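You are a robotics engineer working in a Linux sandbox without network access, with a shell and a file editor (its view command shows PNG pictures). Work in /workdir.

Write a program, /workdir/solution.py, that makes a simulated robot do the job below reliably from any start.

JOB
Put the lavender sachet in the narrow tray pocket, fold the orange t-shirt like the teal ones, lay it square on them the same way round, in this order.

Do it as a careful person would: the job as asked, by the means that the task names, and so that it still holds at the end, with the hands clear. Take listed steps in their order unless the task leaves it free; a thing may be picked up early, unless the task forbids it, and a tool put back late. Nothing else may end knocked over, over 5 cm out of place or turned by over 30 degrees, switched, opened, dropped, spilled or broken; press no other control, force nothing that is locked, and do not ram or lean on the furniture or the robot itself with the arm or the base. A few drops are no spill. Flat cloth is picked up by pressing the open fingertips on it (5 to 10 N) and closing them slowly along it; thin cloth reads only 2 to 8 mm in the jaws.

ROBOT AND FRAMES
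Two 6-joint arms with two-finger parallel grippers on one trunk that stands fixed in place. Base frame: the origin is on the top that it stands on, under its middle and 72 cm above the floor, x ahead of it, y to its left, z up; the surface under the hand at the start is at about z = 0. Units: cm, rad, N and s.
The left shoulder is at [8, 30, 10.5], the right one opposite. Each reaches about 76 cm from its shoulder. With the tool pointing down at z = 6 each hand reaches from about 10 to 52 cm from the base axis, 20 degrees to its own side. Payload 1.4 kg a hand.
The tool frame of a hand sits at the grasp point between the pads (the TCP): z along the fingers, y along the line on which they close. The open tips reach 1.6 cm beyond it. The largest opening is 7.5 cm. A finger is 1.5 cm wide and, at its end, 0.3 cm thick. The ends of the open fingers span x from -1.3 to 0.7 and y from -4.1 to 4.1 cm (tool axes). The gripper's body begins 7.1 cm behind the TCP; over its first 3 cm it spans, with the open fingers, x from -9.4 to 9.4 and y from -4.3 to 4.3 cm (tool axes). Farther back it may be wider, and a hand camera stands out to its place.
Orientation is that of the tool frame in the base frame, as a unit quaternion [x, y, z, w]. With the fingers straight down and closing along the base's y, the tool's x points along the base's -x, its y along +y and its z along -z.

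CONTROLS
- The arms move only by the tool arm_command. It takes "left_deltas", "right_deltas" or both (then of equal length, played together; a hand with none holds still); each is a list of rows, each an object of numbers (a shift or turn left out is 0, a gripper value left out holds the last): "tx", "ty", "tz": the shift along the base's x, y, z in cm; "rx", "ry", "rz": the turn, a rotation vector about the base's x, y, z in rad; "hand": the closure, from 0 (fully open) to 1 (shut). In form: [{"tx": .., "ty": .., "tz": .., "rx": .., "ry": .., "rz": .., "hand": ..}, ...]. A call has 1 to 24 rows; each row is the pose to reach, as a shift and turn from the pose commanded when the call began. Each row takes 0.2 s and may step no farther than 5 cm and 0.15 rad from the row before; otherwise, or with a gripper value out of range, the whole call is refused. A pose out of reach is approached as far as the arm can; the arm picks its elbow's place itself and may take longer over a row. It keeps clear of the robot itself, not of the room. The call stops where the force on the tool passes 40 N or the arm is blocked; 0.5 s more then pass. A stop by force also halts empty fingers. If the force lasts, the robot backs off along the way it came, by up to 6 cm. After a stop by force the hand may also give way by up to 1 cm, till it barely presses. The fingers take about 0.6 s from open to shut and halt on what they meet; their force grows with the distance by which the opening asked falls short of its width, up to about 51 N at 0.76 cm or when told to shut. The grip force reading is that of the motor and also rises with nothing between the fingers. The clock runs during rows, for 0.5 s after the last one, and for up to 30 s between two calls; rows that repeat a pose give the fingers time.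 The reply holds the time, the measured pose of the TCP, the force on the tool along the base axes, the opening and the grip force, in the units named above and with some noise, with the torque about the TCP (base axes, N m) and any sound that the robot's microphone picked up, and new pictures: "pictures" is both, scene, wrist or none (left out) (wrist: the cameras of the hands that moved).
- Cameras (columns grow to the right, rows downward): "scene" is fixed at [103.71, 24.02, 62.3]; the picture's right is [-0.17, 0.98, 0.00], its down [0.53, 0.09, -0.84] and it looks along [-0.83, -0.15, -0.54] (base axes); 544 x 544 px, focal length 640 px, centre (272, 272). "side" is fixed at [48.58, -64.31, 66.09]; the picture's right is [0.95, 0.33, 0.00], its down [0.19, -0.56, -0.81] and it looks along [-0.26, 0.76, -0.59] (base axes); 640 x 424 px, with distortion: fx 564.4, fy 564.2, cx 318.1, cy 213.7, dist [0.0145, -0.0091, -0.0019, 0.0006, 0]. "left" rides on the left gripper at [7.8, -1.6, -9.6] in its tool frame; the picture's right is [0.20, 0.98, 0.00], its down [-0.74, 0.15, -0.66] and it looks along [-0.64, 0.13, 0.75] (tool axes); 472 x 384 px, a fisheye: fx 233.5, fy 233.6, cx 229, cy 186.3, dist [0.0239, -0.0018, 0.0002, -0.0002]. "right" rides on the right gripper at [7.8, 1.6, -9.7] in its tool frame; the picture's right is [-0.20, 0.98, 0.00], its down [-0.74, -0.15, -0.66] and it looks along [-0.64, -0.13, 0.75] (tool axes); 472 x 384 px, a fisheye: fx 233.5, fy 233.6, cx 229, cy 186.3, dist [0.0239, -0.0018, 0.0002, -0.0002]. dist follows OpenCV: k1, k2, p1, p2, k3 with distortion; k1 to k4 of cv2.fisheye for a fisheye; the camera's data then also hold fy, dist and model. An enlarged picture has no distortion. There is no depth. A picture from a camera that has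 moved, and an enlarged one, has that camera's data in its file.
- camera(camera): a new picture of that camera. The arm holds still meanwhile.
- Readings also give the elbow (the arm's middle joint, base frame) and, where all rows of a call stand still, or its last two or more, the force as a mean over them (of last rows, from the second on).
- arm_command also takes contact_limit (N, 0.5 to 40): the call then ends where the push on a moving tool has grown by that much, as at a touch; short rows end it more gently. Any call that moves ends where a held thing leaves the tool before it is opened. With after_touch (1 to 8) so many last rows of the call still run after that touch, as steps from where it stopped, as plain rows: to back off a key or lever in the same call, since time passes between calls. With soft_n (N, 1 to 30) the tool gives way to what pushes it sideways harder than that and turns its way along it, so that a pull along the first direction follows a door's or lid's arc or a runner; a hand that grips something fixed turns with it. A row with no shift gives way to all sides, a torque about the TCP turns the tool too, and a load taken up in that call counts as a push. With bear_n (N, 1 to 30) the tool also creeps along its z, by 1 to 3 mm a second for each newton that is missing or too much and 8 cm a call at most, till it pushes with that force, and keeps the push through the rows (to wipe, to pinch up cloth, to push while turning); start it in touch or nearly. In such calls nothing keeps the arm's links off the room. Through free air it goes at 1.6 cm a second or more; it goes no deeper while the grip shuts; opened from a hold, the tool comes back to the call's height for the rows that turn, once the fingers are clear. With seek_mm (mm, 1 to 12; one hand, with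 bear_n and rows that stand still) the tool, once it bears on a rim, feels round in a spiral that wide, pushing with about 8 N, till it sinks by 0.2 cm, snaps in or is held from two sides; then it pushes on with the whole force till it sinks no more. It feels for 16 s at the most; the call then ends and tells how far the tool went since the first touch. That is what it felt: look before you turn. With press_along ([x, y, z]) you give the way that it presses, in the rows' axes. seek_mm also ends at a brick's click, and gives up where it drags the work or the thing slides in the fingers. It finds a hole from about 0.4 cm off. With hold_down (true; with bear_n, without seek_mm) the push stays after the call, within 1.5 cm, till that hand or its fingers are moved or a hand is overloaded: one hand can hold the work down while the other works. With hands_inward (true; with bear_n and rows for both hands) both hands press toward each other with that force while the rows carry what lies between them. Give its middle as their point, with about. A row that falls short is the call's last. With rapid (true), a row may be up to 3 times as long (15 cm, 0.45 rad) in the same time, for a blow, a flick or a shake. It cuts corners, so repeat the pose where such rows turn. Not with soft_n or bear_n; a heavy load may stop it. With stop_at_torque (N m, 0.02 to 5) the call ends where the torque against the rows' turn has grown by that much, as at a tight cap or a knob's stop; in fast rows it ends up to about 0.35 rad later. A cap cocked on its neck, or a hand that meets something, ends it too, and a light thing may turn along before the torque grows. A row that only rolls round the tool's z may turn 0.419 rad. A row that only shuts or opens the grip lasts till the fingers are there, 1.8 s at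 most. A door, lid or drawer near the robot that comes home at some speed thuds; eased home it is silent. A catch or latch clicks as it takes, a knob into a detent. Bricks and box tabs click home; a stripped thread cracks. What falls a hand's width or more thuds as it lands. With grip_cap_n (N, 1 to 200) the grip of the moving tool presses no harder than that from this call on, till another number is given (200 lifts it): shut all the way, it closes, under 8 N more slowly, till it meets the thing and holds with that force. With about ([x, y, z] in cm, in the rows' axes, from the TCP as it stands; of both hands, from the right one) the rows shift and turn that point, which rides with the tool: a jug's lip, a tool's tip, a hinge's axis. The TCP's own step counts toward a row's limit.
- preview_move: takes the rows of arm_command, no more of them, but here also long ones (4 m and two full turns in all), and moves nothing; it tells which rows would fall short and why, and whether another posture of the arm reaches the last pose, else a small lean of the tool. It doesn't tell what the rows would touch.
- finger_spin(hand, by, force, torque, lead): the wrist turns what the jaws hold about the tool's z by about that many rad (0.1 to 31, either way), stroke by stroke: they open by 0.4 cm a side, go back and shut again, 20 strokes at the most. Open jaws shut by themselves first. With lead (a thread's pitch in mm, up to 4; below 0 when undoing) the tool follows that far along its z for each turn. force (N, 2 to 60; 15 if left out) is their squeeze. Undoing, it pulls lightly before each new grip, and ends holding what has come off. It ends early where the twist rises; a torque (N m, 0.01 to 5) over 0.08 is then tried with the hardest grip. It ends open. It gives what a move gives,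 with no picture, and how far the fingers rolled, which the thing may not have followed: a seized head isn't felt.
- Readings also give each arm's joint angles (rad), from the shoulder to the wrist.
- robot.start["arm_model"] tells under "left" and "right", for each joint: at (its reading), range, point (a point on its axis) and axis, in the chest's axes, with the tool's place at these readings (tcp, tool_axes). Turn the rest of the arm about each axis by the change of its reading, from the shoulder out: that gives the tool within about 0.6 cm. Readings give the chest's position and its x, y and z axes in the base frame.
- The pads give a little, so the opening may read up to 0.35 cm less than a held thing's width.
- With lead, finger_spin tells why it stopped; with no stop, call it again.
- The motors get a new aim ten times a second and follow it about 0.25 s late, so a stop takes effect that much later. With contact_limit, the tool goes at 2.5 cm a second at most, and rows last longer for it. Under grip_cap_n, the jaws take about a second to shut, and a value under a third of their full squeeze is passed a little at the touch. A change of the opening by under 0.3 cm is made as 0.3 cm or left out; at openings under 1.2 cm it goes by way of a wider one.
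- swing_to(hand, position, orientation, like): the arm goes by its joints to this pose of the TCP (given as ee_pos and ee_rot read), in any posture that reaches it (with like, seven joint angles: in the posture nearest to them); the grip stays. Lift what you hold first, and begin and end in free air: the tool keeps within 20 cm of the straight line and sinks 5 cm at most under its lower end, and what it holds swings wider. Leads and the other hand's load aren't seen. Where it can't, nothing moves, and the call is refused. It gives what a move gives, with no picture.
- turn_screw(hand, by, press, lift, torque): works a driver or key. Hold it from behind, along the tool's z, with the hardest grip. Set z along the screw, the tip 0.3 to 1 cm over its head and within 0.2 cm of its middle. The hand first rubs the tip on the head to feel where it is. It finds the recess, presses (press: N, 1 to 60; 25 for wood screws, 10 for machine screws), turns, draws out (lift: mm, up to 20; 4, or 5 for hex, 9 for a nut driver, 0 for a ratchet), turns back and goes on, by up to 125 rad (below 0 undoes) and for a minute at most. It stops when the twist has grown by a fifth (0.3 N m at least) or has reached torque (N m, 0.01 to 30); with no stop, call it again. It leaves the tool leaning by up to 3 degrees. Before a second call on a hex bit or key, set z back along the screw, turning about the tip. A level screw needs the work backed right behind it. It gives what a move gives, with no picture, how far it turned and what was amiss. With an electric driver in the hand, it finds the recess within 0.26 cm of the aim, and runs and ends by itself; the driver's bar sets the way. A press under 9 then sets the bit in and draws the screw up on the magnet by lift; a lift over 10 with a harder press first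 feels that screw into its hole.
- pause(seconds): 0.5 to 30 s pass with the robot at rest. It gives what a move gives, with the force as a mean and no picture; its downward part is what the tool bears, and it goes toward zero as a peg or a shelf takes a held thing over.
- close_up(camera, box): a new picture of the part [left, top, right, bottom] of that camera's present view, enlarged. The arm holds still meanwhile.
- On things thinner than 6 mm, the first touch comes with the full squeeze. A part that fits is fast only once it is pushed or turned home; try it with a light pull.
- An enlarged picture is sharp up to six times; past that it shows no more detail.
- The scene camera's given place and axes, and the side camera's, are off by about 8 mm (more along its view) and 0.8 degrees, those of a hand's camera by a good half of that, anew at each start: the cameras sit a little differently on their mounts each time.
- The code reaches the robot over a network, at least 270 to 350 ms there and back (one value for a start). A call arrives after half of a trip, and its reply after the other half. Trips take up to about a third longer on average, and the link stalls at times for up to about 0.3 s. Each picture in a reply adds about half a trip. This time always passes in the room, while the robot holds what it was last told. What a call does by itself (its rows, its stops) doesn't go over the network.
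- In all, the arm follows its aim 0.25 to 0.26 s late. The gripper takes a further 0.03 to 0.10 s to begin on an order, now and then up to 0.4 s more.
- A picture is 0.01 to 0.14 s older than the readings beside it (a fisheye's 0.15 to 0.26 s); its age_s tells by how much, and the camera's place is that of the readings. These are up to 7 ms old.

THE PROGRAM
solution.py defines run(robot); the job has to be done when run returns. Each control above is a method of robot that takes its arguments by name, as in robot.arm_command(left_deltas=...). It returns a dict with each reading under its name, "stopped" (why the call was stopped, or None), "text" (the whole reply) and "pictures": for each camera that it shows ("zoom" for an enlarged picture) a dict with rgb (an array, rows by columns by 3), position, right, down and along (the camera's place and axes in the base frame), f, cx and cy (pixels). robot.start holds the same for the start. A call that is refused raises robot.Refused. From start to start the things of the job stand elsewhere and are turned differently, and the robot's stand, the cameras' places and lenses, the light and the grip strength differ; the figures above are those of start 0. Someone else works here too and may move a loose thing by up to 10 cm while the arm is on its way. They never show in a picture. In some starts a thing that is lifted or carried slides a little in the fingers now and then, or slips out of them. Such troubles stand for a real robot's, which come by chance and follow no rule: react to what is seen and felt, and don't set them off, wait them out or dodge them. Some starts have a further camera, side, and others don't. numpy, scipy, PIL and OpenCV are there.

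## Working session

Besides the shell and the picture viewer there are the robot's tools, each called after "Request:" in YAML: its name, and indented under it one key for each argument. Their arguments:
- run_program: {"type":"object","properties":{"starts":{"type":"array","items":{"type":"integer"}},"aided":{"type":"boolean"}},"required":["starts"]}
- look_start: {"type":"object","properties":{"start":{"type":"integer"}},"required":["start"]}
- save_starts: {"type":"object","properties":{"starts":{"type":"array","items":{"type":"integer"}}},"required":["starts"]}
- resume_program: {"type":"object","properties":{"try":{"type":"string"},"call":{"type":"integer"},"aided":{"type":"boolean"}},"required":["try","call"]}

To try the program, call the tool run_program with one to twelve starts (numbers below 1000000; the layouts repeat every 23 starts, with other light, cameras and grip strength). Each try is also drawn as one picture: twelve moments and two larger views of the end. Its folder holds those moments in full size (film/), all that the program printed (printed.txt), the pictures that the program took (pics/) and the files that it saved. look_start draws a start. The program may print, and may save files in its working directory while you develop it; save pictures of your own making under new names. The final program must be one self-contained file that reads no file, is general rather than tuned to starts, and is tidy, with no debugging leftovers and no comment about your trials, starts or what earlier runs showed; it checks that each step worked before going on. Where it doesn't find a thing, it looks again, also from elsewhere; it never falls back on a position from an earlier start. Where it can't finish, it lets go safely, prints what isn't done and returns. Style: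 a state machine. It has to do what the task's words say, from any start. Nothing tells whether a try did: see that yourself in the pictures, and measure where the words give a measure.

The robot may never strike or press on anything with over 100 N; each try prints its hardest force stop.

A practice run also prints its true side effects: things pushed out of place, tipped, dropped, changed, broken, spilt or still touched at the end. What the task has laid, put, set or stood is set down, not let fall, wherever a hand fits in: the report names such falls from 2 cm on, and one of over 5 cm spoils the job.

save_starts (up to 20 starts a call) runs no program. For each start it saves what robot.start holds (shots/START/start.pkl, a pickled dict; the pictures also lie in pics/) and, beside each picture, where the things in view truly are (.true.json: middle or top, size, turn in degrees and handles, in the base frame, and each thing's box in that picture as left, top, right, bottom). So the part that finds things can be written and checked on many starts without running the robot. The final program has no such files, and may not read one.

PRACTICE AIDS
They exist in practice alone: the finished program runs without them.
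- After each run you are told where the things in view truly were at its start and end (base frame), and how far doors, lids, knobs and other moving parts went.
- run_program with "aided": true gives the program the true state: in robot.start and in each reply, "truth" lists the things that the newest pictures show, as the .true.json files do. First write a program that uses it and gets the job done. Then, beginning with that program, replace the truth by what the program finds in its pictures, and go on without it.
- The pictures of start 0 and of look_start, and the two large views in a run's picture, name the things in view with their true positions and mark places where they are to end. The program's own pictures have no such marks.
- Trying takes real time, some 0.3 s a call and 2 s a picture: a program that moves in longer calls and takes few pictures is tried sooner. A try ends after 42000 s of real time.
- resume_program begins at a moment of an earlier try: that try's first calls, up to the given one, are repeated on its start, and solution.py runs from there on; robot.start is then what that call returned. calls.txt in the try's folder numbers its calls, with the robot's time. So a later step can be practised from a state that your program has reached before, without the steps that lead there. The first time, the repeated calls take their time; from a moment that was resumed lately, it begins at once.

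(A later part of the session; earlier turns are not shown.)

```bash
cd /workdir && cat src/d_job.py
```

```text
# ---------------------------------------------------------------- handling cloth

PILE, TRAY, POCKET_FLOOR = (22.9, 18.9, 4.8), (33.6, 24.0, 2.4), 0.6
SHIRT_LENGTH, COLLAR = 42.8, 5.3
HOVER, THINNEST_HOLD, FIRM_HOLD, ALL_LAYERS = 4.8, 0.08, 0.13, 0.45
AHEAD = np.array([1.0, 0.0])


class Grip:
    """A corner or edge of the shirt and the way to take it: the inner finger lands `bite` from it, along `inward`."""

    def __init__(self, point, outward, inward, corner=False, offset=0.0, bite=3.3, opening=4.0, doubt=4.0, **attitude):
        self.point, self.outward, self.inward = point, unit(outward), unit(inward)
        self.corner, self.offset, self.bite, self.opening, self.doubt = corner, offset, bite, opening, doubt
        self.attitudes = attitudes(self.inward, **attitude)

    def inside(self, depth):
        return self.point + self.offset + depth * self.inward

    def middle(self):
        return self.inside(self.bite - self.opening / 2)

    def find(self, outline, reach):
        if self.corner:
            return outline.corner(self.outward, self.point, reach)
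        return outline.edge(self.point, self.outward, reach)


class Handling:
    """Looking at the shirt, taking hold of it and letting it go."""

    def __init__(self, robot):
        self.arms = Arms(robot)
        self.eyes = Eyes(self.arms)
        self.lane, self.table = 0.0, None

    def outline(self, *views):
        outline = Outline()
        for view in views:
            outline.add(view, self.table)
        return outline

    def parked(self, hand):
        p = [26, self.lane + SIDE[hand] * 26, 19]
        return To(p, tool(0.3 * azimuth(hand, p)))

    def park(self):
        """Takes the hands out of the fixed camera's view of the work."""
        step = {hand: self.parked(hand) for hand in HANDS}
        if any(norm(step[hand].p - self.arms.aim[hand][0]) > 0.1 for hand in HANDS):
            self.arms.move(step)

    def tour(self, z):
        """Views of the table from the hands, one place after another."""
        for hand, y in (('left', 40), ('left', 22), ('left', 4), ('right', -14), ('right', -32)):
            for x in (46, 32):
                self.arms.move({other: self.parked(other) for other in HANDS} | {hand: To([x, y, 15], tool(azimuth(hand, [x, y])), WIDE_OPEN)},
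                               look=True)
                yield self.eyes.hand(hand, z)

    def search(self, name, find, z):
        """Looks with the hands for a thing that the fixed camera doesn't show."""
        found = next(filter(None, map(find, self.tour(z))), None)
        if found is None:
            raise Trouble(f'the {name} is not in sight')
        return found

    def scene_outline(self, z):
        """The outline in the fixed camera's picture, sharpened by an enlarged one."""
        outline = self.outline(self.eyes.scene(z))
        if outline.cloth.any():
            outline.add(self.eyes.scene(z, grown(outline.cloth, 6 * SCALE)), self.table)
        return outline

    def hand_view(self, hand, near, z):
        """The newest view from a hand; where glare hides the colours around `near`, an enlarged one of that part."""
        view, around = self.eyes.hand(hand, z), norm(GRID - near) < 9
        return view if view.glare(around) < 0.25 else self.eyes.hand(hand, z, around & view.seen)

    def overview(self, z=0.3):
        self.park()
        outline = self.scene_outline(z)
        if area(outline.cloth) < 100:
            outline = self.outline(*self.tour(z))
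        if area(outline.cloth) < 100:
            raise Trouble('the shirt is not in sight')
        return outline

    def abreast(self, x, span, z, R=None, rows=1):
        """A step that holds the hands side by side over the lane."""
        places = {hand: [x, self.lane + SIDE[hand] * span / 2, z] for hand in HANDS}
        return {hand: To(p, R[hand] if R else tool(azimuth(hand, p)), rows=rows) for hand, p in places.items()}

    def shifted(self, hands, level, up, jaws=None, rows=1):
        """A step that shifts hands from where they are now; `level` gives each hand's shift along the table."""
        return {hand: To(off_base(hand, self.arms.aim[hand][0] + at(level(hand), up)), None, jaws, rows) for hand in hands}

    def look_closely(self, hand, grip, z=0.2, farther=0.0):
        """Moves a grip to where the hand's camera sees it, if that is within its doubt or `farther` beyond."""
        reach, outline = grip.doubt + farther, self.outline(self.hand_view(hand, grip.point, z))
        found = grip.find(outline, reach + 1)
        if found is not None and norm(found - grip.point) < reach:
            if grip.corner and reach <= 4:
                self.eyes.calibrate(at(grip.point, z), at(found, z))
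            grip.point = found
        return outline

    def pinch_attitudes(self, grips):
        return self.arms.choose({hand: ([at(grip.middle(), z) for z in (-0.5, HOVER)], *grip.attitudes) for hand, grip in grips.items()})

    def first_workable(self, choices):
        """The first of several sets of grips that the hands can take."""
        for grips in choices[:-1]:
            try:
                self.pinch_attitudes(grips)
                return grips
            except Trouble:
                continue
        return choices[-1]

    def approach(self, step, look=True):
        """Comes down to a step from above."""
        self.arms.move({hand: to._replace(p=off_base(hand, to.p + 3 * UP)) for hand, to in step.items()}, step, look=look)

    def pinch(self, grips, look=True, press=0.7):
        """Takes the grips, a dict by hand, pressing the open fingertips on the cloth and closing them along it.

        With `look` the hands' cameras correct the grips, and a hand that closes on nothing tries again.
        """
        arms, R = self.arms, self.pinch_attitudes(grips)
        for hand, grip in grips.items():
            grip.inward = unit(R[hand][:2, 1] * np.sign(R[hand][:2, 1] @ grip.inward))
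        empty = grips

        def step(z, opening=1.0, rows=1):
            return {hand: To(at(grip.middle(), z), R[hand], opening * grip.opening, rows) for hand, grip in empty.items()}

        for attempt in range(3 if look else 1):
            if attempt:
                arms.move(step(0.8, rows=4), step(HOVER), look=True)
            else:
                self.approach(step(HOVER), look)
            for hand, grip in empty.items() if look else ():
                self.look_closely(hand, grip, farther=3.0 * attempt)
            self.shut(step(2.2, rows=2), step(-press, rows=3), step(-press - 0.1), step(-press - 0.4 - 0.3 * attempt, 0, 5), step(-0.9, 0, 2))
            empty = {hand: grip for hand, grip in grips.items() if arms.width(hand) < FIRM_HOLD}
            if not empty:
                return
        raise Trouble('the fingers close on nothing')

    def shut(self, *steps):
        """Plays steps that end with shut jaws; cloth that escapes a finger on the way doesn't end them."""
        try:
            self.arms.move(*steps)
        except Slipped:
            self.arms.move(steps[-1], steps[-1])

    def gather(self, grips, more_dip):
        """Takes a stack of layers by its sides: the inner fingers hold it down and the outer ones push its edges up to them.

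        Returns the outlines that the hands saw just before.
        """
        arms, R = self.arms, self.pinch_attitudes(grips)

        def step(closure, z, rows=1):
            poses = {}
            for hand, grip in grips.items():
                opening, leant = (1 - closure) * grip.opening, lean(R[hand], grip.inward, closure * more_dip)
                to_inner = leant[:, 1] * np.sign(leant[:2, 1] @ grip.inward) * opening / 2
                middle = grip.inside(grip.bite - 0.8 * closure) - to_inner[:2]
                poses[hand] = To(at(middle, z + abs(to_inner[2])), leant, opening, rows)
            return poses

        self.approach(step(0, HOVER))
        outlines = [self.look_closely(hand, grip, 0.8) for hand, grip in grips.items()]
        self.shut(step(0, 2.5, 2), step(0, -0.4, 3), step(0, -0.5), step(0.5, -0.5, 4), step(1, -0.3, 4), step(1, -0.2, 2))
        if min(map(arms.width, grips)) < ALL_LAYERS:
            raise Trouble('the fingers missed some layers of the folded shirt')
        return outlines

    def swing_over(self, landings, count=6, stride=3.0):
        """Carries the hands in arcs to their landings, a dict of hand -> (position, orientation, height of the arc)."""
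        steps = [{} for _ in range(count)]
        for hand, (p, R, height) in landings.items():
            start, R_start = at(self.arms.aim[hand][0], 0.2), self.arms.aim[hand][1]
            for step, f in zip(steps, np.arange(1, count + 1) / count):
                level = start + (p - start) * (1 - math.cos(f * math.pi)) / 2
                z = start[2] + f * (p[2] - start[2]) + height * math.sin(f * math.pi)
                step[hand] = To(at(level, z), turn(f * turn_between(R_start, R)) @ R_start)
        self.carry(*steps, stride=stride)

    def carry(self, *steps, **options):
        """Moves with cloth in the hands, and checks that it stayed there."""
        holding = [hand for hand in HANDS if self.arms.jaws[hand] == 0]
        self.arms.move(*steps, **options)
        if any(self.arms.width(hand) < THINNEST_HOLD for hand in holding):
            raise Slipped('the cloth has left the fingers')

    def let_go(self, wipes):
        """Opens the hands and draws each along its wipe, which rolls out the pinched tuft, then lifts them."""
        def step(share, up, rows):
            return self.shifted(wipes, lambda hand: share * wipes[hand], up, 2.8, rows)

        self.arms.move(step(0.4, 0.1, 3), step(1.0, 0.3, 2), step(1.25, 7.0, 2))


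# ---------------------------------------------------------------- the job

Part = namedtuple('Part', 'stations held unfolded widest crease ahead bite z')


class Job(Handling):
    """The state machine. Each state looks, checks what came before, acts, and returns the next state."""

    MOST_VISITS, MOST_TROUBLES, MOST_SPREADS = 12, 4, 4
    PARTS = (Part((4, 7), 7, 15.0, 12.0, 8.1, 0.0, 2.5, 1.3), Part((27, 30, 33), 30, 18.7, 12.0, 8.3, 1.1, 2.8, 1.7))

    def __init__(self, robot):
        super().__init__(robot)
        self.pile = self.shirt = None
        self.table_edge = 0.0
        self.visits, self.troubles, self.folds = Counter(), Counter(), Counter()
        self.to_do = ['put the sachet in the pocket', 'fold the t-shirt', 'lay it on the pile']

    def run(self):
        state = self.survey
        while state and self.visits[state] < self.MOST_VISITS and self.troubles[state] < self.MOST_TROUBLES:
            self.visits[state] += 1
            try:
                state = state()
            except Trouble as trouble:
                print(f'{state.__name__}: {trouble}')
                self.troubles[state] += 1
                state = self.recover(state)
        self.release_all()
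        print('Not done: ' + '; '.join(self.to_do) if self.to_do else 'Done.')

    def done(self, task):
        self.to_do = [other for other in self.to_do if task not in other]

    def recover(self, state):
        """Lets go, and goes back to the state that looks at how things lie now."""
        self.release_all()
        self.eyes.forget()
        return {self.spread_by_sleeves: self.take_first_sleeve, self.spread_by_hem: self.check_flat, self.check_flat: self.spread_by_hem,
                self.fold_in_half: self.check_fold, self.stack: self.check_fold}.get(state, state)

    def release_all(self):
        """Sets down what the hands hold and takes them out of the way."""
        arms = self.arms
        holding = [hand for hand in HANDS if arms.jaws[hand] < 2.5]
        try:
            if holding:
                too_near_tray = max(arms.aim[hand][0][1] for hand in holding) - self.lane - 12
                if too_near_tray > 0 and self.table is not None:
                    arms.move(self.shifted(holding, lambda hand: [0, -too_near_tray], 0))
                arms.move({hand: To(at(arms.aim[hand][0], 2 + arms.space.height(arms.aim[hand][0][:2]))) for hand in holding})
                self.let_go({hand: np.zeros(2) for hand in holding})
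            self.park()
        except Trouble as trouble:
            print(f'letting go: {trouble}')

    # ---- the pile and the sachet

    def survey(self):
        self.find_pile()
        self.find_pocket()
        self.lane = float(np.clip(self.pile.point(-8)[1] - 34, -17, 3))
        return self.stow_sachet

    def find_pile(self):
        """Finds the pile and the way it is turned with the fixed camera, then its exact place with the left hand's camera."""
        self.park()
        seen = self.eyes.scene(3.8).pile()
        self.set_pile(Frame(seen.point(-1.5), seen.along) if seen else self.search('teal pile', View.pile, 3.8))
        for _ in range(2):
            self.arms.move({'left': To(at(self.pile.point(-5), 9), tool(angle(self.pile.along)), WIDE_OPEN)}, look=True)
            close, tips = self.eyes.hand('left', 3.8).pile(), self.arms.pose('left')[0][:2]
            if close is None:
                raise Trouble("the teal pile doesn't show from close by")
            before, under_tips = self.pile, Frame(tips, self.pile.along)
            self.set_pile(Frame(under_tips.point(0.6 - close.s(tips), -0.3 - close.t(tips)), before.along))
            if norm(before.origin - self.pile.origin) < 2.5:
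                break
        if seen:
            self.eyes.calibrate(at(seen.point(-1.5), 3.8), at(self.pile.origin, 3.8))

    def set_pile(self, pile):
        """Takes the frame at the pile's far edge; the tray and its pocket lie around it."""
        self.pile = pile
        middle, tray = (Frame(pile.point(ahead - PILE[0] / 2), pile.along) for ahead in (0.0, 3.2))
        self.pocket = Frame(pile.point(4.95), pile.along)
        self.arms.space.blocks, self.arms.space.wall = [(tray, TRAY), (middle, PILE)], tray.origin[1] + 26
        self.over_pile = middle.covers(GRID, PILE, 5.0)
        self.beside_tray = (GRID[..., 0] > 9) & (tray.t(GRID) < -13) & (tray.t(GRID) > -80)

    def find_pocket(self):
        """Looks down into the pocket, with the hand turned as it will be with the sachet."""
        place = self.pocket.origin
        self.arms.move({'left': To(at(place, 9), tool(self.sachet_yaw(place, self.pocket.across)), WIDE_OPEN)},
                       {'left': To(at(place, 6), rows=2)}, look=True)
        self.pocket = self.eyes.hand('left', TRAY[2]).pocket(self.pocket) or self.pocket

    def find_sachet(self):
        self.park()
        return self.eyes.scene(1.3).sachet() or self.search('sachet', View.sachet, 1.3)

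    @staticmethod
    def sachet_yaw(xy, along):
        """The yaw at which the left hand closes across a sachet lying at xy."""
        return angle(along * np.sign(along @ heading(azimuth('left', xy) - 0.3)))

    def stow_sachet(self):
        arms, seen = self.arms, self.find_sachet()
< truncated lines 317-378 >
... heading(2.05), inward, corner=True, bite=3.5, doubt=6.0, turned=[-1])})
        y = np.clip(corner[1] + 21, self.lane + 14, self.lane + 22)
        self.carry(self.shifted(['left'], lambda hand: np.zeros(2), 5.4, rows=2), {'left': To([32, y - 5, 16.5], tool(-0.6))},
                   {'left': To([33, y, 28.5], tool(-0.5))})
        return self.spread_by_sleeves

    def spread_by_sleeves(self):
        """Hangs the shirt between its sleeves and lays it down, the hem toward the robot."""
        around = self.arms.aim['left'][0][:2] - [3, 24]
        corner = self.scene_outline(0.3).corner(heading(-1.9), around, 11)
        if corner is None:
            raise Trouble("the second sleeve doesn't show")
        self.pinch({'right': Grip(corner, heading(-2.2), heading(0.8), corner=True, bite=3.4, turned=[1])})
        far = min(55, self.table_edge - 3.5)
        self.carry(self.shifted(['right'], lambda hand: np.zeros(2), 5.4, rows=2),
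                   self.abreast(28, 34, 30.5), self.abreast(24, 41, 38.5, rows=4))
        self.carry(self.abreast(30, 41, 27.5), self.abreast(far - 12, 41, 12.5), self.abreast(far, 41, 2.0))
        self.let_go({hand: np.zeros(2) for hand in HANDS})
        return self.spread_by_hem

    @staticmethod
    def near_corners(outline):
        """The two corners of the shirt that are nearest the robot, and the frame between them."""
        frame = Frame(outline.middle(), AHEAD)
        for _ in range(2):
            corners = {hand: outline.corner(unit(SIDE[hand] * frame.across - 1.2 * frame.along), frame.origin, 40) for hand in HANDS}
            if any(corner is None for corner in corners.values()) or norm(corners['left'] - corners['right']) < 9:
                raise Trouble("the hem's corners don't show")
            frame = Frame((corners['left'] + corners['right']) / 2, left_of(corners['right'] - corners['left']))
        return corners, frame

    def collar_points(self, outline, frame):
        """The two points of the collar, which reach farthest along the frame. A hand looks if they may be out of sight."""
        def far_end():
            return Frame(frame.point(frame.s(GRID[largest(outline.cloth)]).max() - 1), frame.along)

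        if not outline.seen[far_end().covers(GRID, (3.5, 15))].all():
            hand = 'left' if self.lane > 0 else 'right'
            self.arms.move({hand: To(at(far_end().origin, 7), tool(angle(frame.along)), WIDE_OPEN)}, look=True)
            outline.add(self.hand_view(hand, far_end().origin, 0.3), self.table)
        points = {hand: outline.corner(frame.along, far_end().point(0, SIDE[hand] * COLLAR), 4.5) for hand in HANDS}
        if any(point is None for point in points.values()):
            raise Trouble("the collar doesn't show")
        return points

    def measure(self, outline):
        """Sets the spread shirt's frame, from the middle of its hem toward its collar, and tells whether it lies flat."""
        _, hem = self.near_corners(outline)
        sides = [[outline.edge(hem.point(s, SIDE[hand] * 15), SIDE[hand] * hem.across, 6) for hand in HANDS] for s in range(6, 21, 3)]
        sides = np.array([pair for pair in sides if all(edge is not None for edge in pair)])
        if len(sides) < 2:
            raise Trouble("the shirt's sides don't show")
        waist, width = sides.mean((0, 1)), np.median(norm(sides[:, 0] - sides[:, 1]))
        collar = self.collar_points(outline, Frame(waist, hem.along))
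        neck, spread = (collar['left'] + collar['right']) / 2, collar['left'] - collar['right']
        axis = Frame(waist, neck - waist)
        middle = axis.point(axis.s(hem.origin))
        edge = outline.edge(middle, -axis.along, half=6)
        self.shirt = Frame(middle if edge is None else edge, axis.along)
        return width > 27.5 and self.shirt.s(neck) > 39.0 and abs(spread @ axis.along) < 2.6

    def spread_by_hem(self):
        """Hangs the shirt by the corners of its hem and draws it over the table's edge onto the table, the collar last."""
        corners, hem = self.near_corners(self.overview())
        grips = self.first_workable([
            {hand: Grip(corners[hand], SIDE[hand] * hem.across - hem.along, 0.5 * hem.along - SIDE[hand] * hem.across,
                        corner=True, offset=up * hem.along, turned=[SIDE[hand]]) for hand in HANDS} for up in (0.7, 2.0, 3.3, 4.6)])
        self.pinch(grips)
        up, span = norm(grips['left'].offset) - 0.7, 26.5
        beside_base = self.lane - span / 2 - BASE['right'][1]
        near = max(np.clip(self.table_edge - SHIRT_LENGTH - 1.7, 13.5, 17.0), BASE['right'][0] + math.sqrt(max(12 ** 2 - beside_base ** 2, 0))) + up
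        ends = self.abreast(near, span, 1.4)
        R = self.arms.choose({hand: ([np.array(ends[hand].p)], *attitudes(0.2 * AHEAD - [0, SIDE[hand]], turned=[SIDE[hand]], firm=0.3))
                              for hand in HANDS})

        def beyond_edge(by, z, rows=1):
            reach = min(farthest_x(hand, self.lane + SIDE[hand] * span / 2, z - up) for hand in HANDS)
            return self.abreast(min(self.table_edge + by, reach), span, z - up, rows=rows)

        self.carry(self.shifted(HANDS, lambda hand: 2 * hem.along, 6.4, rows=2), beyond_edge(-18, 28.5), beyond_edge(-1, 46),
                   beyond_edge(3.5, 44, 2), beyond_edge(4.5, 41.5, 2))
        self.carry(beyond_edge(0, 38.5, 2), self.abreast(near + 19, span, 17.3),
                   self.abreast(near + 6, span, 5.0, R), self.abreast(near, span, 1.4, R, rows=3))
        self.let_go({hand: np.zeros(2) for hand in HANDS})
        return self.check_flat

    def check_flat(self):
        flat = self.measure(self.overview())
        return self.fold_sides if flat or self.visits[self.spread_by_hem] >= self.MOST_SPREADS else self.spread_by_hem

    # ---- folding

    def half_width(self, outline, hand, stations):
        """How far the shirt reaches out on a hand's side, at most, at these distances from the hem."""
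        outward = SIDE[hand] * self.shirt.across
        edges = [outline.edge(self.shirt.point(s) + 15 * outward, outward, reach=11) for s in stations]
        return max((SIDE[hand] * self.shirt.t(edge) for edge in edges if edge is not None), default=None)

    def fold_sides(self):
        """Folds in the next part of a side that still reaches out too far."""
        outline = self.overview(0.8)
        for hand in HANDS:
            for part in self.PARTS:
                reach = self.half_width(outline, hand, part.stations)
                if (reach or part.unfolded * (not self.folds[hand, part])) > part.widest and self.folds[hand, part] < 2:
                    self.folds[hand, part] += 1
                    self.fold_part(hand, part, reach or part.unfolded)
                    return self.fold_sides
        return self.fold_in_half

    def fold_part(self, hand, part, reach):
        shirt, outward = self.shirt, SIDE[hand] * self.shirt.across
        grip = Grip(shirt.point(part.held) + reach * outward, outward, -outward, bite=part.bite, opening=part.bite + 0.8)
        self.pinch({hand: grip})
        held = grip.inside(grip.bite)
        landing = held - 2 * max((held - shirt.origin) @ outward - part.crease, 1.5) * outward + part.ahead * shirt.along
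        height = max(3.2, 0.36 * norm(landing - grip.middle()))
        self.swing_over({hand: (at(landing, part.z), lean(self.arms.aim[hand][1], outward, 0.45), height)})
        self.let_go({hand: -2.5 * outward})

    LANDING, HELD, INNER, RELEASE, LEAN, MODE, ARC, PITCH = -0.7, 4.5, 3.6, 2.0, 0.1, 0, 11.5, 0.0

    def hem_middle(self, outline):
        """The middle of the hem, now that the sides are folded in."""
        shirt = self.shirt
        sides = [outline.edge(shirt.point(4.5, SIDE[hand] * 8), SIDE[hand] * shirt.across, half=2.5) for hand in HANDS]
        middle = shirt.origin if any(side is None for side in sides) else shirt.point(0, shirt.t(np.mean(sides, 0)))
        edge = outline.edge(middle, -shirt.along, half=5)
        return middle if edge is None else edge

    def shoulders(self, outline, neck):
        """For each hand the distance from the middle of the collar at which it finds the shoulder well within the side's crease."""
        top = Frame(neck - 3.5 * self.shirt.along, self.shirt.along)
        sides = {hand: outline.edge(top.point(0, SIDE[hand] * 8.5), SIDE[hand] * top.across, 4.5, 1.0) for hand in HANDS}
        return {hand: COLLAR if side is None else np.clip(abs(top.t(side)) - 2.3, 4.8, 7.2) for hand, side in sides.items()}

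    def fold_in_half(self):
        """Takes both shoulders with the flaps on them and lays the collar just beyond the hem."""
        hem, outline = self.hem_middle(self.overview(1.0)), self.overview(0.5)
        collar = self.collar_points(outline, self.shirt)
        neck = (collar['left'] + collar['right']) / 2
        shirt = self.shirt = Frame(hem, neck - hem)
        out, misses = self.shoulders(outline, neck), self.troubles[self.fold_in_half]

        def shoulder(hand, deeper):
            outward, beside_collar = SIDE[hand] * shirt.across, max(out[hand] - 0.6 * misses - COLLAR, -0.5)
            point = collar[hand] + beside_collar * outward - (0.6 + 0.6 * max(beside_collar, 0)) * shirt.along - 0.3 * shirt.across
            return Grip(point, shirt.along, -shirt.along - 0.2 * outward, offset=-(deeper + 0.5 * misses) * shirt.along,
                        bite=3.2, opening=4.6, tilt=0.5, turned=[SIDE[hand]])

        grips = self.first_workable([{hand: shoulder(hand, deeper) for hand in HANDS} for deeper in (0, 1, 2, 3)])
        self.pinch(grips, look=False, press=1.1)
        below_collar = {hand: shirt.s(neck) - shirt.s(grip.inside(grip.bite)) for hand, grip in grips.items()}
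        landings = {hand: at(shirt.point(self.LANDING + below_collar[hand] - 4.4, shirt.t(grip.middle())), 3.0) for hand, grip in grips.items()}
        R = self.arms.choose({hand: ([p, p + 4 * UP + at(2 * shirt.along, 0)], *grips[hand].attitudes) for hand, p in landings.items()})
        self.swing_over({hand: (landings[hand], R[hand], self.ARC) for hand in HANDS}, count=8, stride=3.5)

        def step(back, up, jaws, rows):
            return self.shifted(HANDS, lambda hand: -back * shirt.along, up, jaws, rows)

        if self.MODE == 0:
            self.arms.move(step(0.8, 0.1, 3.4, 3))
            self.arms.move(step(1.8, 0.8, 3.4, 3), step(2.2, 7, 3.4, 3))
        else:
            self.arms.move(step(-0.3, 2.5, 0, 2), step(0.2, 2.5, 5.2, 3))
            self.arms.move(step(0, 5, 5.2, 2))
        return self.check_fold

    @staticmethod
    def extents(frame, points):
        """The near, far, right and left bounds of points in a frame."""
        return (*np.percentile(frame.s(points), [0.5, 99]), *np.percentile(frame.t(points), [0.7, 99.3]))

    def check_fold(self):
        """Turns the shirt's frame square to the fold."""
        shirt, cloth = self.shirt, largest(self.overview(1.3).cloth)
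        self.packet = GRID[cloth]
        near, far, right, left = self.extents(shirt, self.packet)
        if far - near > 36:
            return self.fold_in_half
        fold = straight_edge(cloth, Frame(shirt.point(far - 0.5, (left + right) / 2), shirt.along))
        if fold is None or not 17 < far - near < 28:
            raise Trouble('the shirt is not folded in half')
        self.shirt = Frame(shirt.origin, fold.along)
        self.done('fold')
        return self.stack

    # ---- onto the pile

    def fold_on_pile(self, near):
        """Frame on the shirt's fold as the fixed camera shows it against the pile, or None."""
        return straight_edge(np.sqrt(self.eyes.scene(PILE[2] + 1.0).rgb[..., 0]), Frame(near, self.pile.along))

    def stack(self):
        """Lifts the folded shirt by the sides of its open end, lays it on the pile, the fold first, and draws it square."""
        self.find_pile()
        arms, shirt, held = self.arms, self.shirt, self.HELD + 1.5 * self.troubles[self.stack]
        near, far, right, left = self.extents(shirt, self.packet)
        sides = self.extents(shirt, self.packet[abs(shirt.s(self.packet) - held) < 1.5])[:1:-1]
        bite = np.clip((sides[0] - sides[1]) / 2 - self.INNER, 4.0, 6.1)
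        grips = {hand: Grip(shirt.point(held, t), SIDE[hand] * shirt.across, -SIDE[hand] * shirt.across, bite=bite, opening=bite + 1.4,
                            doubt=2.0, dip=0.2, turned=[SIDE[hand]], firm=2.0) for hand, t in zip(HANDS, sides)}
        close_views = [shirt.s(GRID[largest(outline.cloth)]) for outline in self.gather(grips, 0.25) if area(outline.cloth) > 100]
        near = np.mean([near] + [np.clip(np.percentile(s, 0.3), near - 2, near + 2) for s in close_views])
        start = Frame((grips['left'].point + grips['right'].point) / 2, shirt.along)
        end = Frame(self.pile.point(held - (near + far + PILE[0]) / 2, 0.15), self.pile.along)
        half_span = norm(grips['left'].point - grips['right'].point) / 2 - bite + 1.1
        hang, top = far - held, PILE[2]
        R_start = {hand: lean(arms.aim[hand][1], grip.inward, self.LEAN) for hand, grip in grips.items()}

        def step(frame, s, z, rows=1, yaw=0.0, pitch=0.0):
            hands = Frame(frame.point(s), heading(angle(frame.along) + yaw))
            turned = turn(at(pitch * hands.across, 0)) @ turn([0, 0, angle(hands.along) - angle(start.along)])
            places = {hand: hands.point(0, SIDE[hand] * half_span) for hand in HANDS}
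            return {hand: To(at(xy, z + droop(hand, xy)), turned @ R_start[hand], rows=rows) for hand, xy in places.items()}

        yaw, low = -0.06, top + self.RELEASE
        self.carry(step(start, 0.7, 4, 3), step(start, 0.3 * hang, 0.65 * hang), stride=3.0)
        self.carry(step(start, hang - 5, top + hang + 1.2), step(end, hang - 4.5, top + hang + 1.2, 1, yaw), step(end, hang - 4.5, top + hang - 0.3, 3, yaw),
                   step(end, hang - 5.5, top + 0.7 * hang, 1, yaw), step(end, 5, top + 6.3, 1, yaw, self.PITCH),
                   step(end, self.DRAW, low + 2, 2, yaw, self.PITCH), stride=2.8)
        for s in (self.DRAW / 2, 0.0):
            fold = self.fold_on_pile(end.point(s + self.DRAW / 2 + hang - 1))
            if fold:
                yaw = np.clip(yaw - self.GAIN * wrap(angle(fold.along) - angle(end.along) + 0.025), -0.3, 0.3)
            self.carry(step(end, s, low + 1.2 * s, 3, yaw, self.PITCH))

        def withdrawn(out, up, rows):
            return {hand: To(arms.aim[hand][0] + at(SIDE[hand] * out * end.across, up), None, 3.0, rows) for hand in HANDS}

        arms.move(withdrawn(1.5, 0.6, 4), withdrawn(bite + 0.5, 2.2, 4), withdrawn(bite + 1.5, 8, 2))
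        return self.check_stack

    DRAW, GAIN = 2.4, 1.0

    def check_stack(self):
        self.park()
        fold = self.fold_on_pile(self.pile.point(-0.5))
        if fold and abs(self.pile.s(fold.origin) - 1.2) < 2.5 and abs(fold.along @ self.pile.across) < 0.17:
            self.done('pile')
        return None


def run(robot):
    Job(robot).run()
```

```bash
cd /workdir && sed -n 312,382p src/d_job.py; cat dev/v024.py
```

```text
        """The yaw at which the left hand closes across a sachet lying at xy."""
        return angle(along * np.sign(along @ heading(azimuth('left', xy) - 0.3)))

    def stow_sachet(self):
        arms, seen = self.arms, self.find_sachet()
        if self.visits[self.check_sachet] and self.in_pocket(seen):
            return self.sachet_stowed()
        yaw = self.sachet_yaw(seen.origin, seen.along)
        hover, sachet = 5.4 + arms.space.height(seen.origin), seen
        arms.move({'left': To(at(seen.origin, 10), tool(yaw), WIDE_OPEN)})
        for _ in range(3):
            aimed = sachet
            arms.move({'left': To(at(aimed.origin, hover), rows=2)}, look=True)
            sachet = self.eyes.hand('left', 1.4).sachet()
            if sachet is None or norm(sachet.origin - aimed.origin) > 4.5 or abs(sachet.along @ seen.across) > 0.4:
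                raise Trouble('the sachet is no longer where it was seen')
            if norm(sachet.origin - aimed.origin) < 1.2:
                break
        self.eyes.calibrate(at(seen.origin, 1.3), at(sachet.origin, 1.3))
        arms.move({'left': To(at(sachet.origin, hover - 1), rows=2)}, {'left': To(at(sachet.origin, 0.7), rows=5)})
        arms.move({'left': To(jaws=0)}, grip_cap_n=12)
        width = arms.width('left')
        if not 1.7 < width < 4.7:
            arms.move({'left': To(jaws=WIDE_OPEN, rows=3)}, {'left': To(at(sachet.origin, 9))})
            raise Trouble('the fingers missed the sachet')
        seated = min(arms.pose('left')[0][2], 1.5) + POCKET_FLOOR
        place, gate = self.pocket.origin, self.pocket.point(1.5, -11)
        final_yaw = self.sachet_yaw(place, self.pocket.across)
        arms.move({'left': To(at(sachet.origin, 4.4), rows=2)}, {'left': To(at(gate, 4.4), tool((yaw + final_yaw) / 2))},
                  {'left': To(at(place, 4.4), tool(final_yaw))}, stride=3.0)
        # A hand that stops too high has met a wall of the pocket.
        for shift in (0.0, 0.7, -0.7, 1.4, -1.4, 0.0):
            place = self.pocket.point(shift)
            arms.move({'left': To(at(arms.aim['left'][0], 4.4), rows=2)}, {'left': To(at(place, 4.4), rows=2)},
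                      {'left': To(at(place, 1.3), rows=5)}, {'left': To()})
            if arms.pose('left')[0][2] < max(seated, 1.7) + 0.55:
                break
        arms.move({'left': To(jaws=min(width + 1.3, 4.9), rows=3)}, {'left': To(at(place, 6.5), rows=4)}, {'left': To(jaws=WIDE_OPEN, rows=2)},
                  grip_cap_n=200, look=True)
        return self.check_sachet

    def in_pocket(self, sachet):
        return sachet is not None and self.pocket.covers(sachet.origin, (4.0, 16)) and abs(sachet.along @ self.pocket.along) < 0.45

    def check_sachet(self):
        return self.sachet_stowed() if self.in_pocket(self.eyes.hand('left', 1.7).sachet()) else self.stow_sachet

    def sachet_stowed(self):
        self.done('sachet')
        self.park()
        self.find_table()
        return self.take_first_sleeve

    # ---- spreading the shirt

    def find_table(self):
        self.table_edge = self.eyes.scene(0.0).table_edge(self.lane) + 0.4
        self.table = self.beside_tray & (GRID[..., 0] < self.table_edge - 1.2)

    def take_first_sleeve(self):
        """Lifts the sleeve that sticks out of the heap toward the tray, which draws the other one out."""
        outline, outward = self.overview(), heading(1.9)
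        corner = outline.corner(outward, outline.middle(), 25)
        if corner is None:
            raise Trouble('no sleeve shows')
        inward = unit(self.overview(4.0).middle() - corner) - outward
        self.pinch({'left': Grip(corner, heading(2.05), inward, corner=True, bite=3.5, doubt=6.0, turned=[-1])})
        y = np.clip(corner[1] + 21, self.lane + 14, self.lane + 22)
        self.carry(self.shifted(['left'], lambda hand: np.zeros(2), 5.4, rows=2), {'left': To([32, y - 5, 16.5], tool(-0.6))},
                   {'left': To([33, y, 28.5], tool(-0.5))})
        return self.spread_by_sleeves

ORDER = [7, 2, 147, 21, 114, 9, 15, 19, 111, 127, 3, 18]
def variants(job, n):
    v = ORDER.index(n) if n in ORDER else n
    job.MODE = (0, 2)[v % 2]
    job.PITCH = (0.0, 0.35)[v // 2 % 2]
    job.FREE = n in (19, 127, 3, 114)
    log('VARIANT mode', job.MODE, 'pitch', job.PITCH, 'free', job.FREE)

def around(job, far): return [at(job.shirt.point(s, t), z) for s in (-6, far) for t in (-11, 11) for z in (0, 12)]
_move = Arms.move
def move(self, *steps, **k):
    job = DEV.get('job')
    _move(self, *steps, **k)
    if DEV.get('state') == 'fold_in_half' and len(steps) == 8: film(job, 'swing', around(job, 22))
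    if DEV.get('state') == 'spread_by_hem' and len(steps) == 5 and self.aim['left'][0][2] > 30:
        film(job, 'hang', [at([job.table_edge + x, job.lane + y], z) for x in (-8, 10) for y in (-25, 25) for z in (-5, 42)])
Arms.move = move

def free_sleeves(self):
    shirt, outline = self.shirt, self.overview(0.8)
    out = {hand: SIDE[hand] * shirt.across for hand in HANDS}
    reach = {hand: self.half_width(outline, hand, (27, 30, 33)) or 19 for hand in HANDS}
    box = [at(shirt.point(s, t), z) for s in (15, 44) for t in (-25, 25) for z in (0, 8)]
    self.pinch({hand: Grip(shirt.point(31) + reach[hand] * out[hand], out[hand], -out[hand], bite=2.2, opening=3.2) for hand in HANDS})
    start = {hand: self.arms.aim[hand][0][:2] for hand in HANDS}
    def step(inward, z, rows=1): return {hand: To(at(start[hand] - inward * out[hand], z), rows=rows) for hand in HANDS}
    self.carry(step(0.5, 3, 2), step(1.8, 6.0, 2)); film(self, 'free', box, self.eyes.fixed)
    self.carry(step(3, 3.5, 2), step(6.5, 1.8, 4))
    self.let_go({hand: np.zeros(2) for hand in HANDS})
    DEV['tag'] = 'free'; outline = self.overview(0.5); DEV['tag'] = None
    grips = {}
    for hand in HANDS:
        tip = outline.corner(out[hand], shirt.point(30.5) + 17 * out[hand], 5.5)
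        log('  CUFF', hand, tip is not None and r1([shirt.s(tip), shirt.t(tip)]), 'roll', r1(reach[hand]))
        grips[hand] = Grip(shirt.point(30) + 17 * out[hand] if tip is None else tip, out[hand], -out[hand], bite=2.2, opening=3.2, doubt=2.5)
    self.pinch(grips)
    start = {hand: self.arms.aim[hand][0][:2] for hand in HANDS}
    self.carry(step(0, 3, 2), step(-5.5, 2.5, 3), step(-6.0, 1.2, 2))
    self.let_go({hand: 1.0 * out[hand] for hand in HANDS})
    return self.check_flat
Job.free_sleeves = free_sleeves
_check_flat = Job.check_flat
def check_flat(self):
    state = _check_flat(self)
    if state == self.fold_sides and self.FREE: self.FREE = False; return self.free_sleeves
    return state
Job.check_flat = check_flat
_recover = Job.recover
Job.recover = lambda self, state: self.check_flat if _recover(self, state) == self.free_sleeves else _recover(self, state)

def smooth(self, height):
    pile, arms = self.pile, self.arms
    R = {hand: lean(tool(angle(pile.along)), -SIDE[hand] * pile.across, 0.5) for hand in HANDS}
    def step(t, z, rows=1):
        xy = {hand: pile.point(-PILE[0] + 8.0, SIDE[hand] * t) for hand in HANDS}
        return {hand: To(at(xy[hand], PILE[2] + z + droop(hand, xy[hand])), R[hand], 0.6, rows) for hand in HANDS}
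    arms.move(step(6, 10), step(2.8, 5.5), step(2.8, height, 3), step(10.5, height, 6), step(12, 8, 2))
    arms.jaws = {hand: 0.6 for hand in HANDS}
    self.arms.move({hand: self.parked(hand)._replace(jaws=3.0) for hand in HANDS})

_check_stack = Job.check_stack
def check_stack(self):
    _check_stack(self)
    box = [at(self.pile.point(s, t), z) for s in (-26, 5) for t in (-13, 13) for z in (0, 8)]
    def look(tag):
        film(self, tag, box, self.eyes.fixed); self.arms.move({'left': To(at(self.pile.point(-10), 15), tool(angle(self.pile.along) - 1.3), WIDE_OPEN)}, look=True)
        t, s, t0 = true('teal'), true('orange'), DEV['teal0']; f = Frame(t['centre'][:2], heading(math.radians(t['yaw'] - 90))); q = np.array(s['corners'] + [s['neck']])[:, :2]
        log('RESULT', tag, 's', r1(f.s(q)), 't', r1(f.t(q)), 'top', s['top_z'], 'teal', r1(np.array(t['centre']) - t0['centre'])[:2], round(t['yaw'] - t0['yaw']))
    look('end')
    try:
        for height in (2.4, 1.5):
            smooth(self, height); look('smooth')
    except Trouble as e: log('SMOOTH', e)
Job.check_stack = check_stack
DEV['retrace'] = ('check_stack', 'check_flat', 'free_sleeves')
LIMIT = 340
```

```bash
cd /workdir && cat src/a_kin.py | sed -n 1,267p
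```

```text
"""Puts the sachet in the tray's pocket, then spreads, folds and stacks the t-shirt.

Lengths are in cm, angles in rad, and the position of a hand is that of its fingertips.
"""
import math
from collections import Counter, namedtuple

import cv2
import numpy as np
from scipy import ndimage, stats
from scipy.spatial.transform import Rotation


class Trouble(Exception):
    """A step did not go as planned."""


class Slipped(Trouble):
    """What a hand held has left its fingers."""


# ---------------------------------------------------------------- geometry

HANDS = ('left', 'right')
SIDE = {'left': 1.0, 'right': -1.0}
OTHER = {'left': 'right', 'right': 'left'}
DOWN = np.diag([-1.0, 1.0, -1.0])
UP = np.array([0.0, 0.0, 1.0])


def wrap(a):
    return (a + math.pi) % (2 * math.pi) - math.pi


def norm(v):
    return np.linalg.norm(v, axis=-1)


def unit(v):
    return np.asarray(v, float) / (norm(v) + 1e-9)


def angle(v):
    return math.atan2(v[1], v[0])


def heading(a):
    return np.array([math.cos(a), math.sin(a)])


def left_of(v):
    return np.array([-v[1], v[0]])


def at(xy, z):
    return np.array([xy[0], xy[1], z], float)


def turn(vector):
    return Rotation.from_rotvec(vector).as_matrix()


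def turn_between(start, end):
    return Rotation.from_matrix(end @ start.T).as_rotvec()


def lean(R, toward, by):
    """R with the fingers swung toward a level direction."""
    return turn([by * toward[1], -by * toward[0], 0.0]) @ R


def tool(yaw):
    """Fingers straight down, the camera looking along `yaw` and the jaws closing across it."""
    return turn([0, 0, yaw]) @ DOWN


class Frame:
    """Level axes: s runs along `along`, t to its left."""

    def __init__(self, origin, along):
        self.origin, self.along = np.asarray(origin, float), unit(along)
        self.across = left_of(self.along)

    def point(self, s, t=0.0):
        return self.origin + s * self.along + t * self.across

    def s(self, xy):
        return (xy - self.origin) @ self.along

    def t(self, xy):
        return (xy - self.origin) @ self.across

    def covers(self, xy, size, margin=0.0):
        return (abs(self.s(xy)) < size[0] / 2 + margin) & (abs(self.t(xy)) < size[1] / 2 + margin)


# ---------------------------------------------------------------- reach and clearance

BASE = {'left': np.array([6.0, 30.0]), 'right': np.array([6.0, -30.0])}
UPPER, FORE, BEND, WRIST, TOOL_Z, TOOL_X, TIP = 26.4, 25.22, 0.2402, 7.4, 18.23, 4.41, 1.6
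Q_LOW = np.array([-2.4, -1.45, 0.3, -1.49, -1.45, -2.0])
Q_HIGH = np.array([2.4, 2.0, 2.8, 1.49, 1.45, 2.0])

# Spheres that cover the left arm: link, place in the link's axes, radius. The last two are its camera.
SPHERES = np.array([
    (0, 0, 0, -8.5, 4.6), (0, 2.5, 0, 0.6, 4.7), (0, 7.9, 0, -4.1, 1.9),
    (1, 0, 0, 3.1, 5.1), (1, 0.6, 0, 8.7, 3.7), (1, 0, 0, 15, 3.6), (1, 0, 0, 20, 3.4), (1, 0, 0, 26.4, 4.3),
    (2, -4, 0, 5, 3.3), (2, -3, 0, 10, 3.3), (2, -2, 0, 15, 2.8), (2, -1, 0, 20, 2.6),
    (2, 0, 3, 25.2, 3), (2, 0, -3, 25.2, 3),
    (3, -4, 0, 2.5, 2.8), (3, -4.7, 0, 7.4, 2.8), (3, -8.5, 0, 7.6, 3), (4, 0, 0, 0.5, 3), (4, 0, 0, 4.2, 2.8),
    (5, 0, 2.6, -1.4, 0.7), (5, 0, -2.6, -1.4, 0.7), (5, -2.4, 3, -4.6, 1.4), (5, -2.4, -3, -4.6, 1.4),
    (5, -7.6, 2.9, -9.8, 2.1), (5, -7.6, -2.9, -9.8, 2.1), (5, -1.2, 3.3, -9.4, 2), (5, -1.2, -3.3, -9.4, 2),
    (5, 3.7, -1.1, -14.3, 1.3), (5, 7.7, -1.7, -12, 1.8)])
LINK, RADIUS = SPHERES[:, 0].astype(int), SPHERES[:, 4]
WHOLE_ARM, SHOULDER, GRIPPER, GRIPPER_BODY = slice(None), slice(0, 6), slice(-10, None), slice(-6, None)


def small_turns():
    """Rotations of growing size, finely spaced at first."""
    fine, coarse = (np.mgrid[-n:n + 1, -n:n + 1, -n:n + 1].reshape(3, -1).T * step for n, step in ((7, 0.035), (14, 0.11)))
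    vectors = np.vstack([fine, coarse[norm(coarse) > 0.25]])
    return turn(vectors[np.argsort(norm(vectors), kind='stable')[:12000]])


NUDGES = small_turns()


def azimuth(hand, p):
    return angle(np.asarray(p[:2]) - BASE[hand])


def droop(hand, p):
    """How far an arm that reaches to p bends down under its weight, which its readings don't show."""
    return 3.3e-4 * norm(p[:2] - BASE[hand]) ** 2


def off_base(hand, p):
    """The position nearest p that is far enough from the arm's base, and from the trunk, for a hand at that height."""
    for centre, least in ((BASE[hand], min(10.5 + 0.35 * p[2], 14.0)), (np.zeros(2), 11.0)):
        p = at(centre + unit(p[:2] - centre) * max(norm(p[:2] - centre), least), p[2])
    return p


def farthest_x(hand, y, z):
    """How far ahead a hand gets at this y and z."""
    radius = 2.0 + math.sqrt(74.0 ** 2 - (z - 10.5) ** 2)
    return BASE[hand][0] + math.sqrt(radius ** 2 - (y - BASE[hand][1]) ** 2)


def joints(hand, p, R):
    """Joint angles for fingertip poses of any leading shape; zero where the wrist is over the base."""
    wrist = p - TOOL_Z * R[..., 2] - TOOL_X * R[..., 0]
    offset, z = wrist[..., :2] - BASE[hand], R[..., 2]
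    yaw, radius = np.arctan2(offset[..., 1], offset[..., 0]), norm(offset)
    c, s = np.cos(yaw), np.sin(yaw)
    side = np.arcsin(np.clip(c * z[..., 1] - s * z[..., 0], -1, 1))
    pitch = (np.arctan2(c * z[..., 0] + s * z[..., 1], z[..., 2]) + 1) % (2 * math.pi) - 1
    r, h = radius - WRIST * np.sin(pitch) - 2.0, wrist[..., 2] - WRIST * np.cos(pitch) - 10.5
    elbow = np.arccos(np.clip((r * r + h * h - UPPER ** 2 - FORE ** 2) / (2 * UPPER * FORE), -1, 1))
    shoulder = np.arctan2(r, h) - np.arctan2(FORE * np.sin(elbow), UPPER + FORE * np.cos(elbow))
    unrolled = np.stack([np.cos(pitch) * c, np.cos(pitch) * s, -np.sin(pitch)], -1)
    roll = np.arctan2(-(unrolled * R[..., 1]).sum(-1), (unrolled * R[..., 0]).sum(-1))
    return np.stack([yaw, shoulder, elbow, pitch - shoulder - elbow - BEND, side, roll], -1) * (radius > 3.0)[..., None]


def spheres(hand, p, R):
    """Centres of the spheres that cover an arm."""
    q = joints(hand, p, R)
    c, s, o = np.cos(q[..., 0]), np.sin(q[..., 0]), np.zeros_like(q[..., 0])
    out, left, up = np.stack([c, s, o], -1), np.stack([-s, c, o], -1), np.stack([o, o, o + 1], -1)

    def pitched(a):
        cos, sin = np.cos(a)[..., None], np.sin(a)[..., None]
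        return np.stack([cos * out - sin * up, left, sin * out + cos * up], -1)

    axes = [pitched(a) for a in (o, q[..., 1], q[..., 1:3].sum(-1), q[..., 1:4].sum(-1) + BEND)]
    axes += [np.stack([axes[3][..., 0], np.cross(R[..., 2], axes[3][..., 0]), R[..., 2]], -1), R + 0 * axes[0]]
    origins = [at(BASE[hand], 10.5) + 0 * out]
    for step in (2 * out, UPPER * axes[1][..., 2], FORE * axes[2][..., 2], WRIST * axes[3][..., 2]):
        origins.append(origins[-1] + step)
    origins.append(p + 0 * out)
    local = SPHERES[:, 1:4].copy()
    local[-2:, 1] *= SIDE[hand]
    return np.stack(origins, -2)[..., LINK, :] + (np.stack(axes, -3)[..., LINK, :, :] @ local[..., None])[..., 0]


def gap(a, b, part_a=WHOLE_ARM, part_b=WHOLE_ARM):
    """Least distance between two sets of spheres."""
    a, b = a[..., part_a, :], b[..., part_b, :]
    squared = (a * a).sum(-1)[..., :, None] + (b * b).sum(-1)[..., None, :] - 2 * a @ np.swapaxes(b, -1, -2)
    return (np.sqrt(np.maximum(squared, 0)) - RADIUS[part_a, None] - RADIUS[part_b]).min((-1, -2))


def attitudes(inward, tilt=0.0, dip=0.0, turned=(-1, 1), firm=1.0):
    """Orientations that close about along `inward`, each with a cost.

    The hand leans across its jaws by about `tilt`, and along them by about `dip`, which lowers the outer finger.
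    `turned` lists the sides (+1: left of `inward`) to which its camera may look.
    """
    swerves = [0, -0.12, 0.12, -0.25, 0.25, -0.45, 0.45, -0.7, 0.7, -1.0, 1.0]
    dips = dip + np.arange(-1.0, 0.7, 0.2) if dip else [0.0]
    swerve, side, t, d = (v.ravel() for v in np.meshgrid(swerves, turned, np.arange(-0.8, 0.81, 0.1), dips))
    yaw = angle(inward) + swerve + side * math.pi / 2
    R = Rotation.from_euler('ZXY', np.c_[yaw, -side * d, -t]).as_matrix() @ DOWN
    cost = firm * abs(swerve) + 0.8 * abs(t - tilt) + 1.5 * np.maximum(-t, 0) * (dip == 0) + 1.5 * abs(d - dip)
    return R, cost


class Space:
    """Tells which hand poses are within reach and clear of the robot, the table, what stands on it and a wall beside it."""

    def __init__(self):
        self.blocks, self.wall = [], np.inf

    def height(self, xy):
        z = np.zeros(xy.shape[:-1])
        for frame, size in self.blocks:
            z = np.maximum(z, size[2] * frame.covers(xy, size, 1.5))
        return z

    def allows(self, hand, p, R, margin=0.0, other=None):
        q = joints(hand, p, R)
        ok = ((q > Q_LOW + margin) & (q < Q_HIGH - margin)).all(-1)
        if ok.any():
            c = spheres(hand, np.broadcast_to(p, R.shape[:-1])[ok], R[ok])
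            body, pole = c[:, GRIPPER_BODY], np.where(c[..., 2] - RADIUS < 10, 6.0, 3.5)
            clear = gap(c, c, GRIPPER, SHOULDER) > 1.3 + 15 * margin
            clear &= ((norm(c[..., :2]) - RADIUS > pole) & (c[..., 1] + RADIUS < self.wall)).all(-1)
            clear &= (body[..., 2] - RADIUS[GRIPPER_BODY] > self.height(body[..., :2]) + 0.3).all(-1)
            if other is not None:
                clear &= gap(c, other[ok] if other.ndim == 3 else other) > 1.2 + 15 * margin
            ok[ok] = clear
        return ok

    def fit(self, hand, p, R, margin=0.0, other=None):
        """An allowed orientation near R: leant outward if that helps, else turned any way."""
        leant = turn(np.arange(0, 2.2, 0.025)[:, None] * at(-left_of(heading(azimuth(hand, p))), 0)) @ R
        q = joints(hand, p, leant)
        R = leant[((q > Q_LOW + margin) & (q < Q_HIGH - margin))[:, 1:4].all(-1).argmax()]
        for nudges in np.split(NUDGES, [1, 100, 500, 1500, 3500, 7000]):
            ok = self.allows(hand, p, nudges @ R, margin, other)
            if ok.any():
                return nudges[ok.argmax()] @ R
        raise Trouble(f'the {hand} hand cannot reach {np.round(p, 1)}')

    def choose(self, wishes, other=None):
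        """The cheapest orientations that suit one or both hands. wishes: hand -> (positions, orientations, costs)."""
        options = {}
        for hand, (positions, R, cost) in wishes.items():
            cost = cost + 0.05 * abs(joints(hand, positions[0], R)[:, 5])
            for p in positions:
                ok = self.allows(hand, p, R, 0.03, other)
                R, cost = R[ok], cost[ok]
                if not len(R):
                    raise Trouble(f'the {hand} hand cannot work at {np.round(p, 1)}')
            order = np.argsort(cost)
            order = np.r_[order[:50], order[50::1 + len(order) // 60]]
            options[hand] = R[order], cost[order], spheres(hand, positions[0], R[order])
        if len(options) == 1:
            return {hand: R[0] for hand, (R, _, _) in options.items()}
        (R_left, cost_left, left), (R_right, cost_right, right) = options['left'], options['right']
        room = gap(left[:, None], right[None])
        total = np.where(room > 1.8, cost_left[:, None] + cost_right + 0.15 * np.maximum(3.5 - room, 0), np.inf)
        i, j = np.unravel_index(total.argmin(), total.shape)
        if np.isinf(total[i, j]):
            raise Trouble("the hands are in each other's way")
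        return {'left': R_left[i], 'right': R_right[j]}
```

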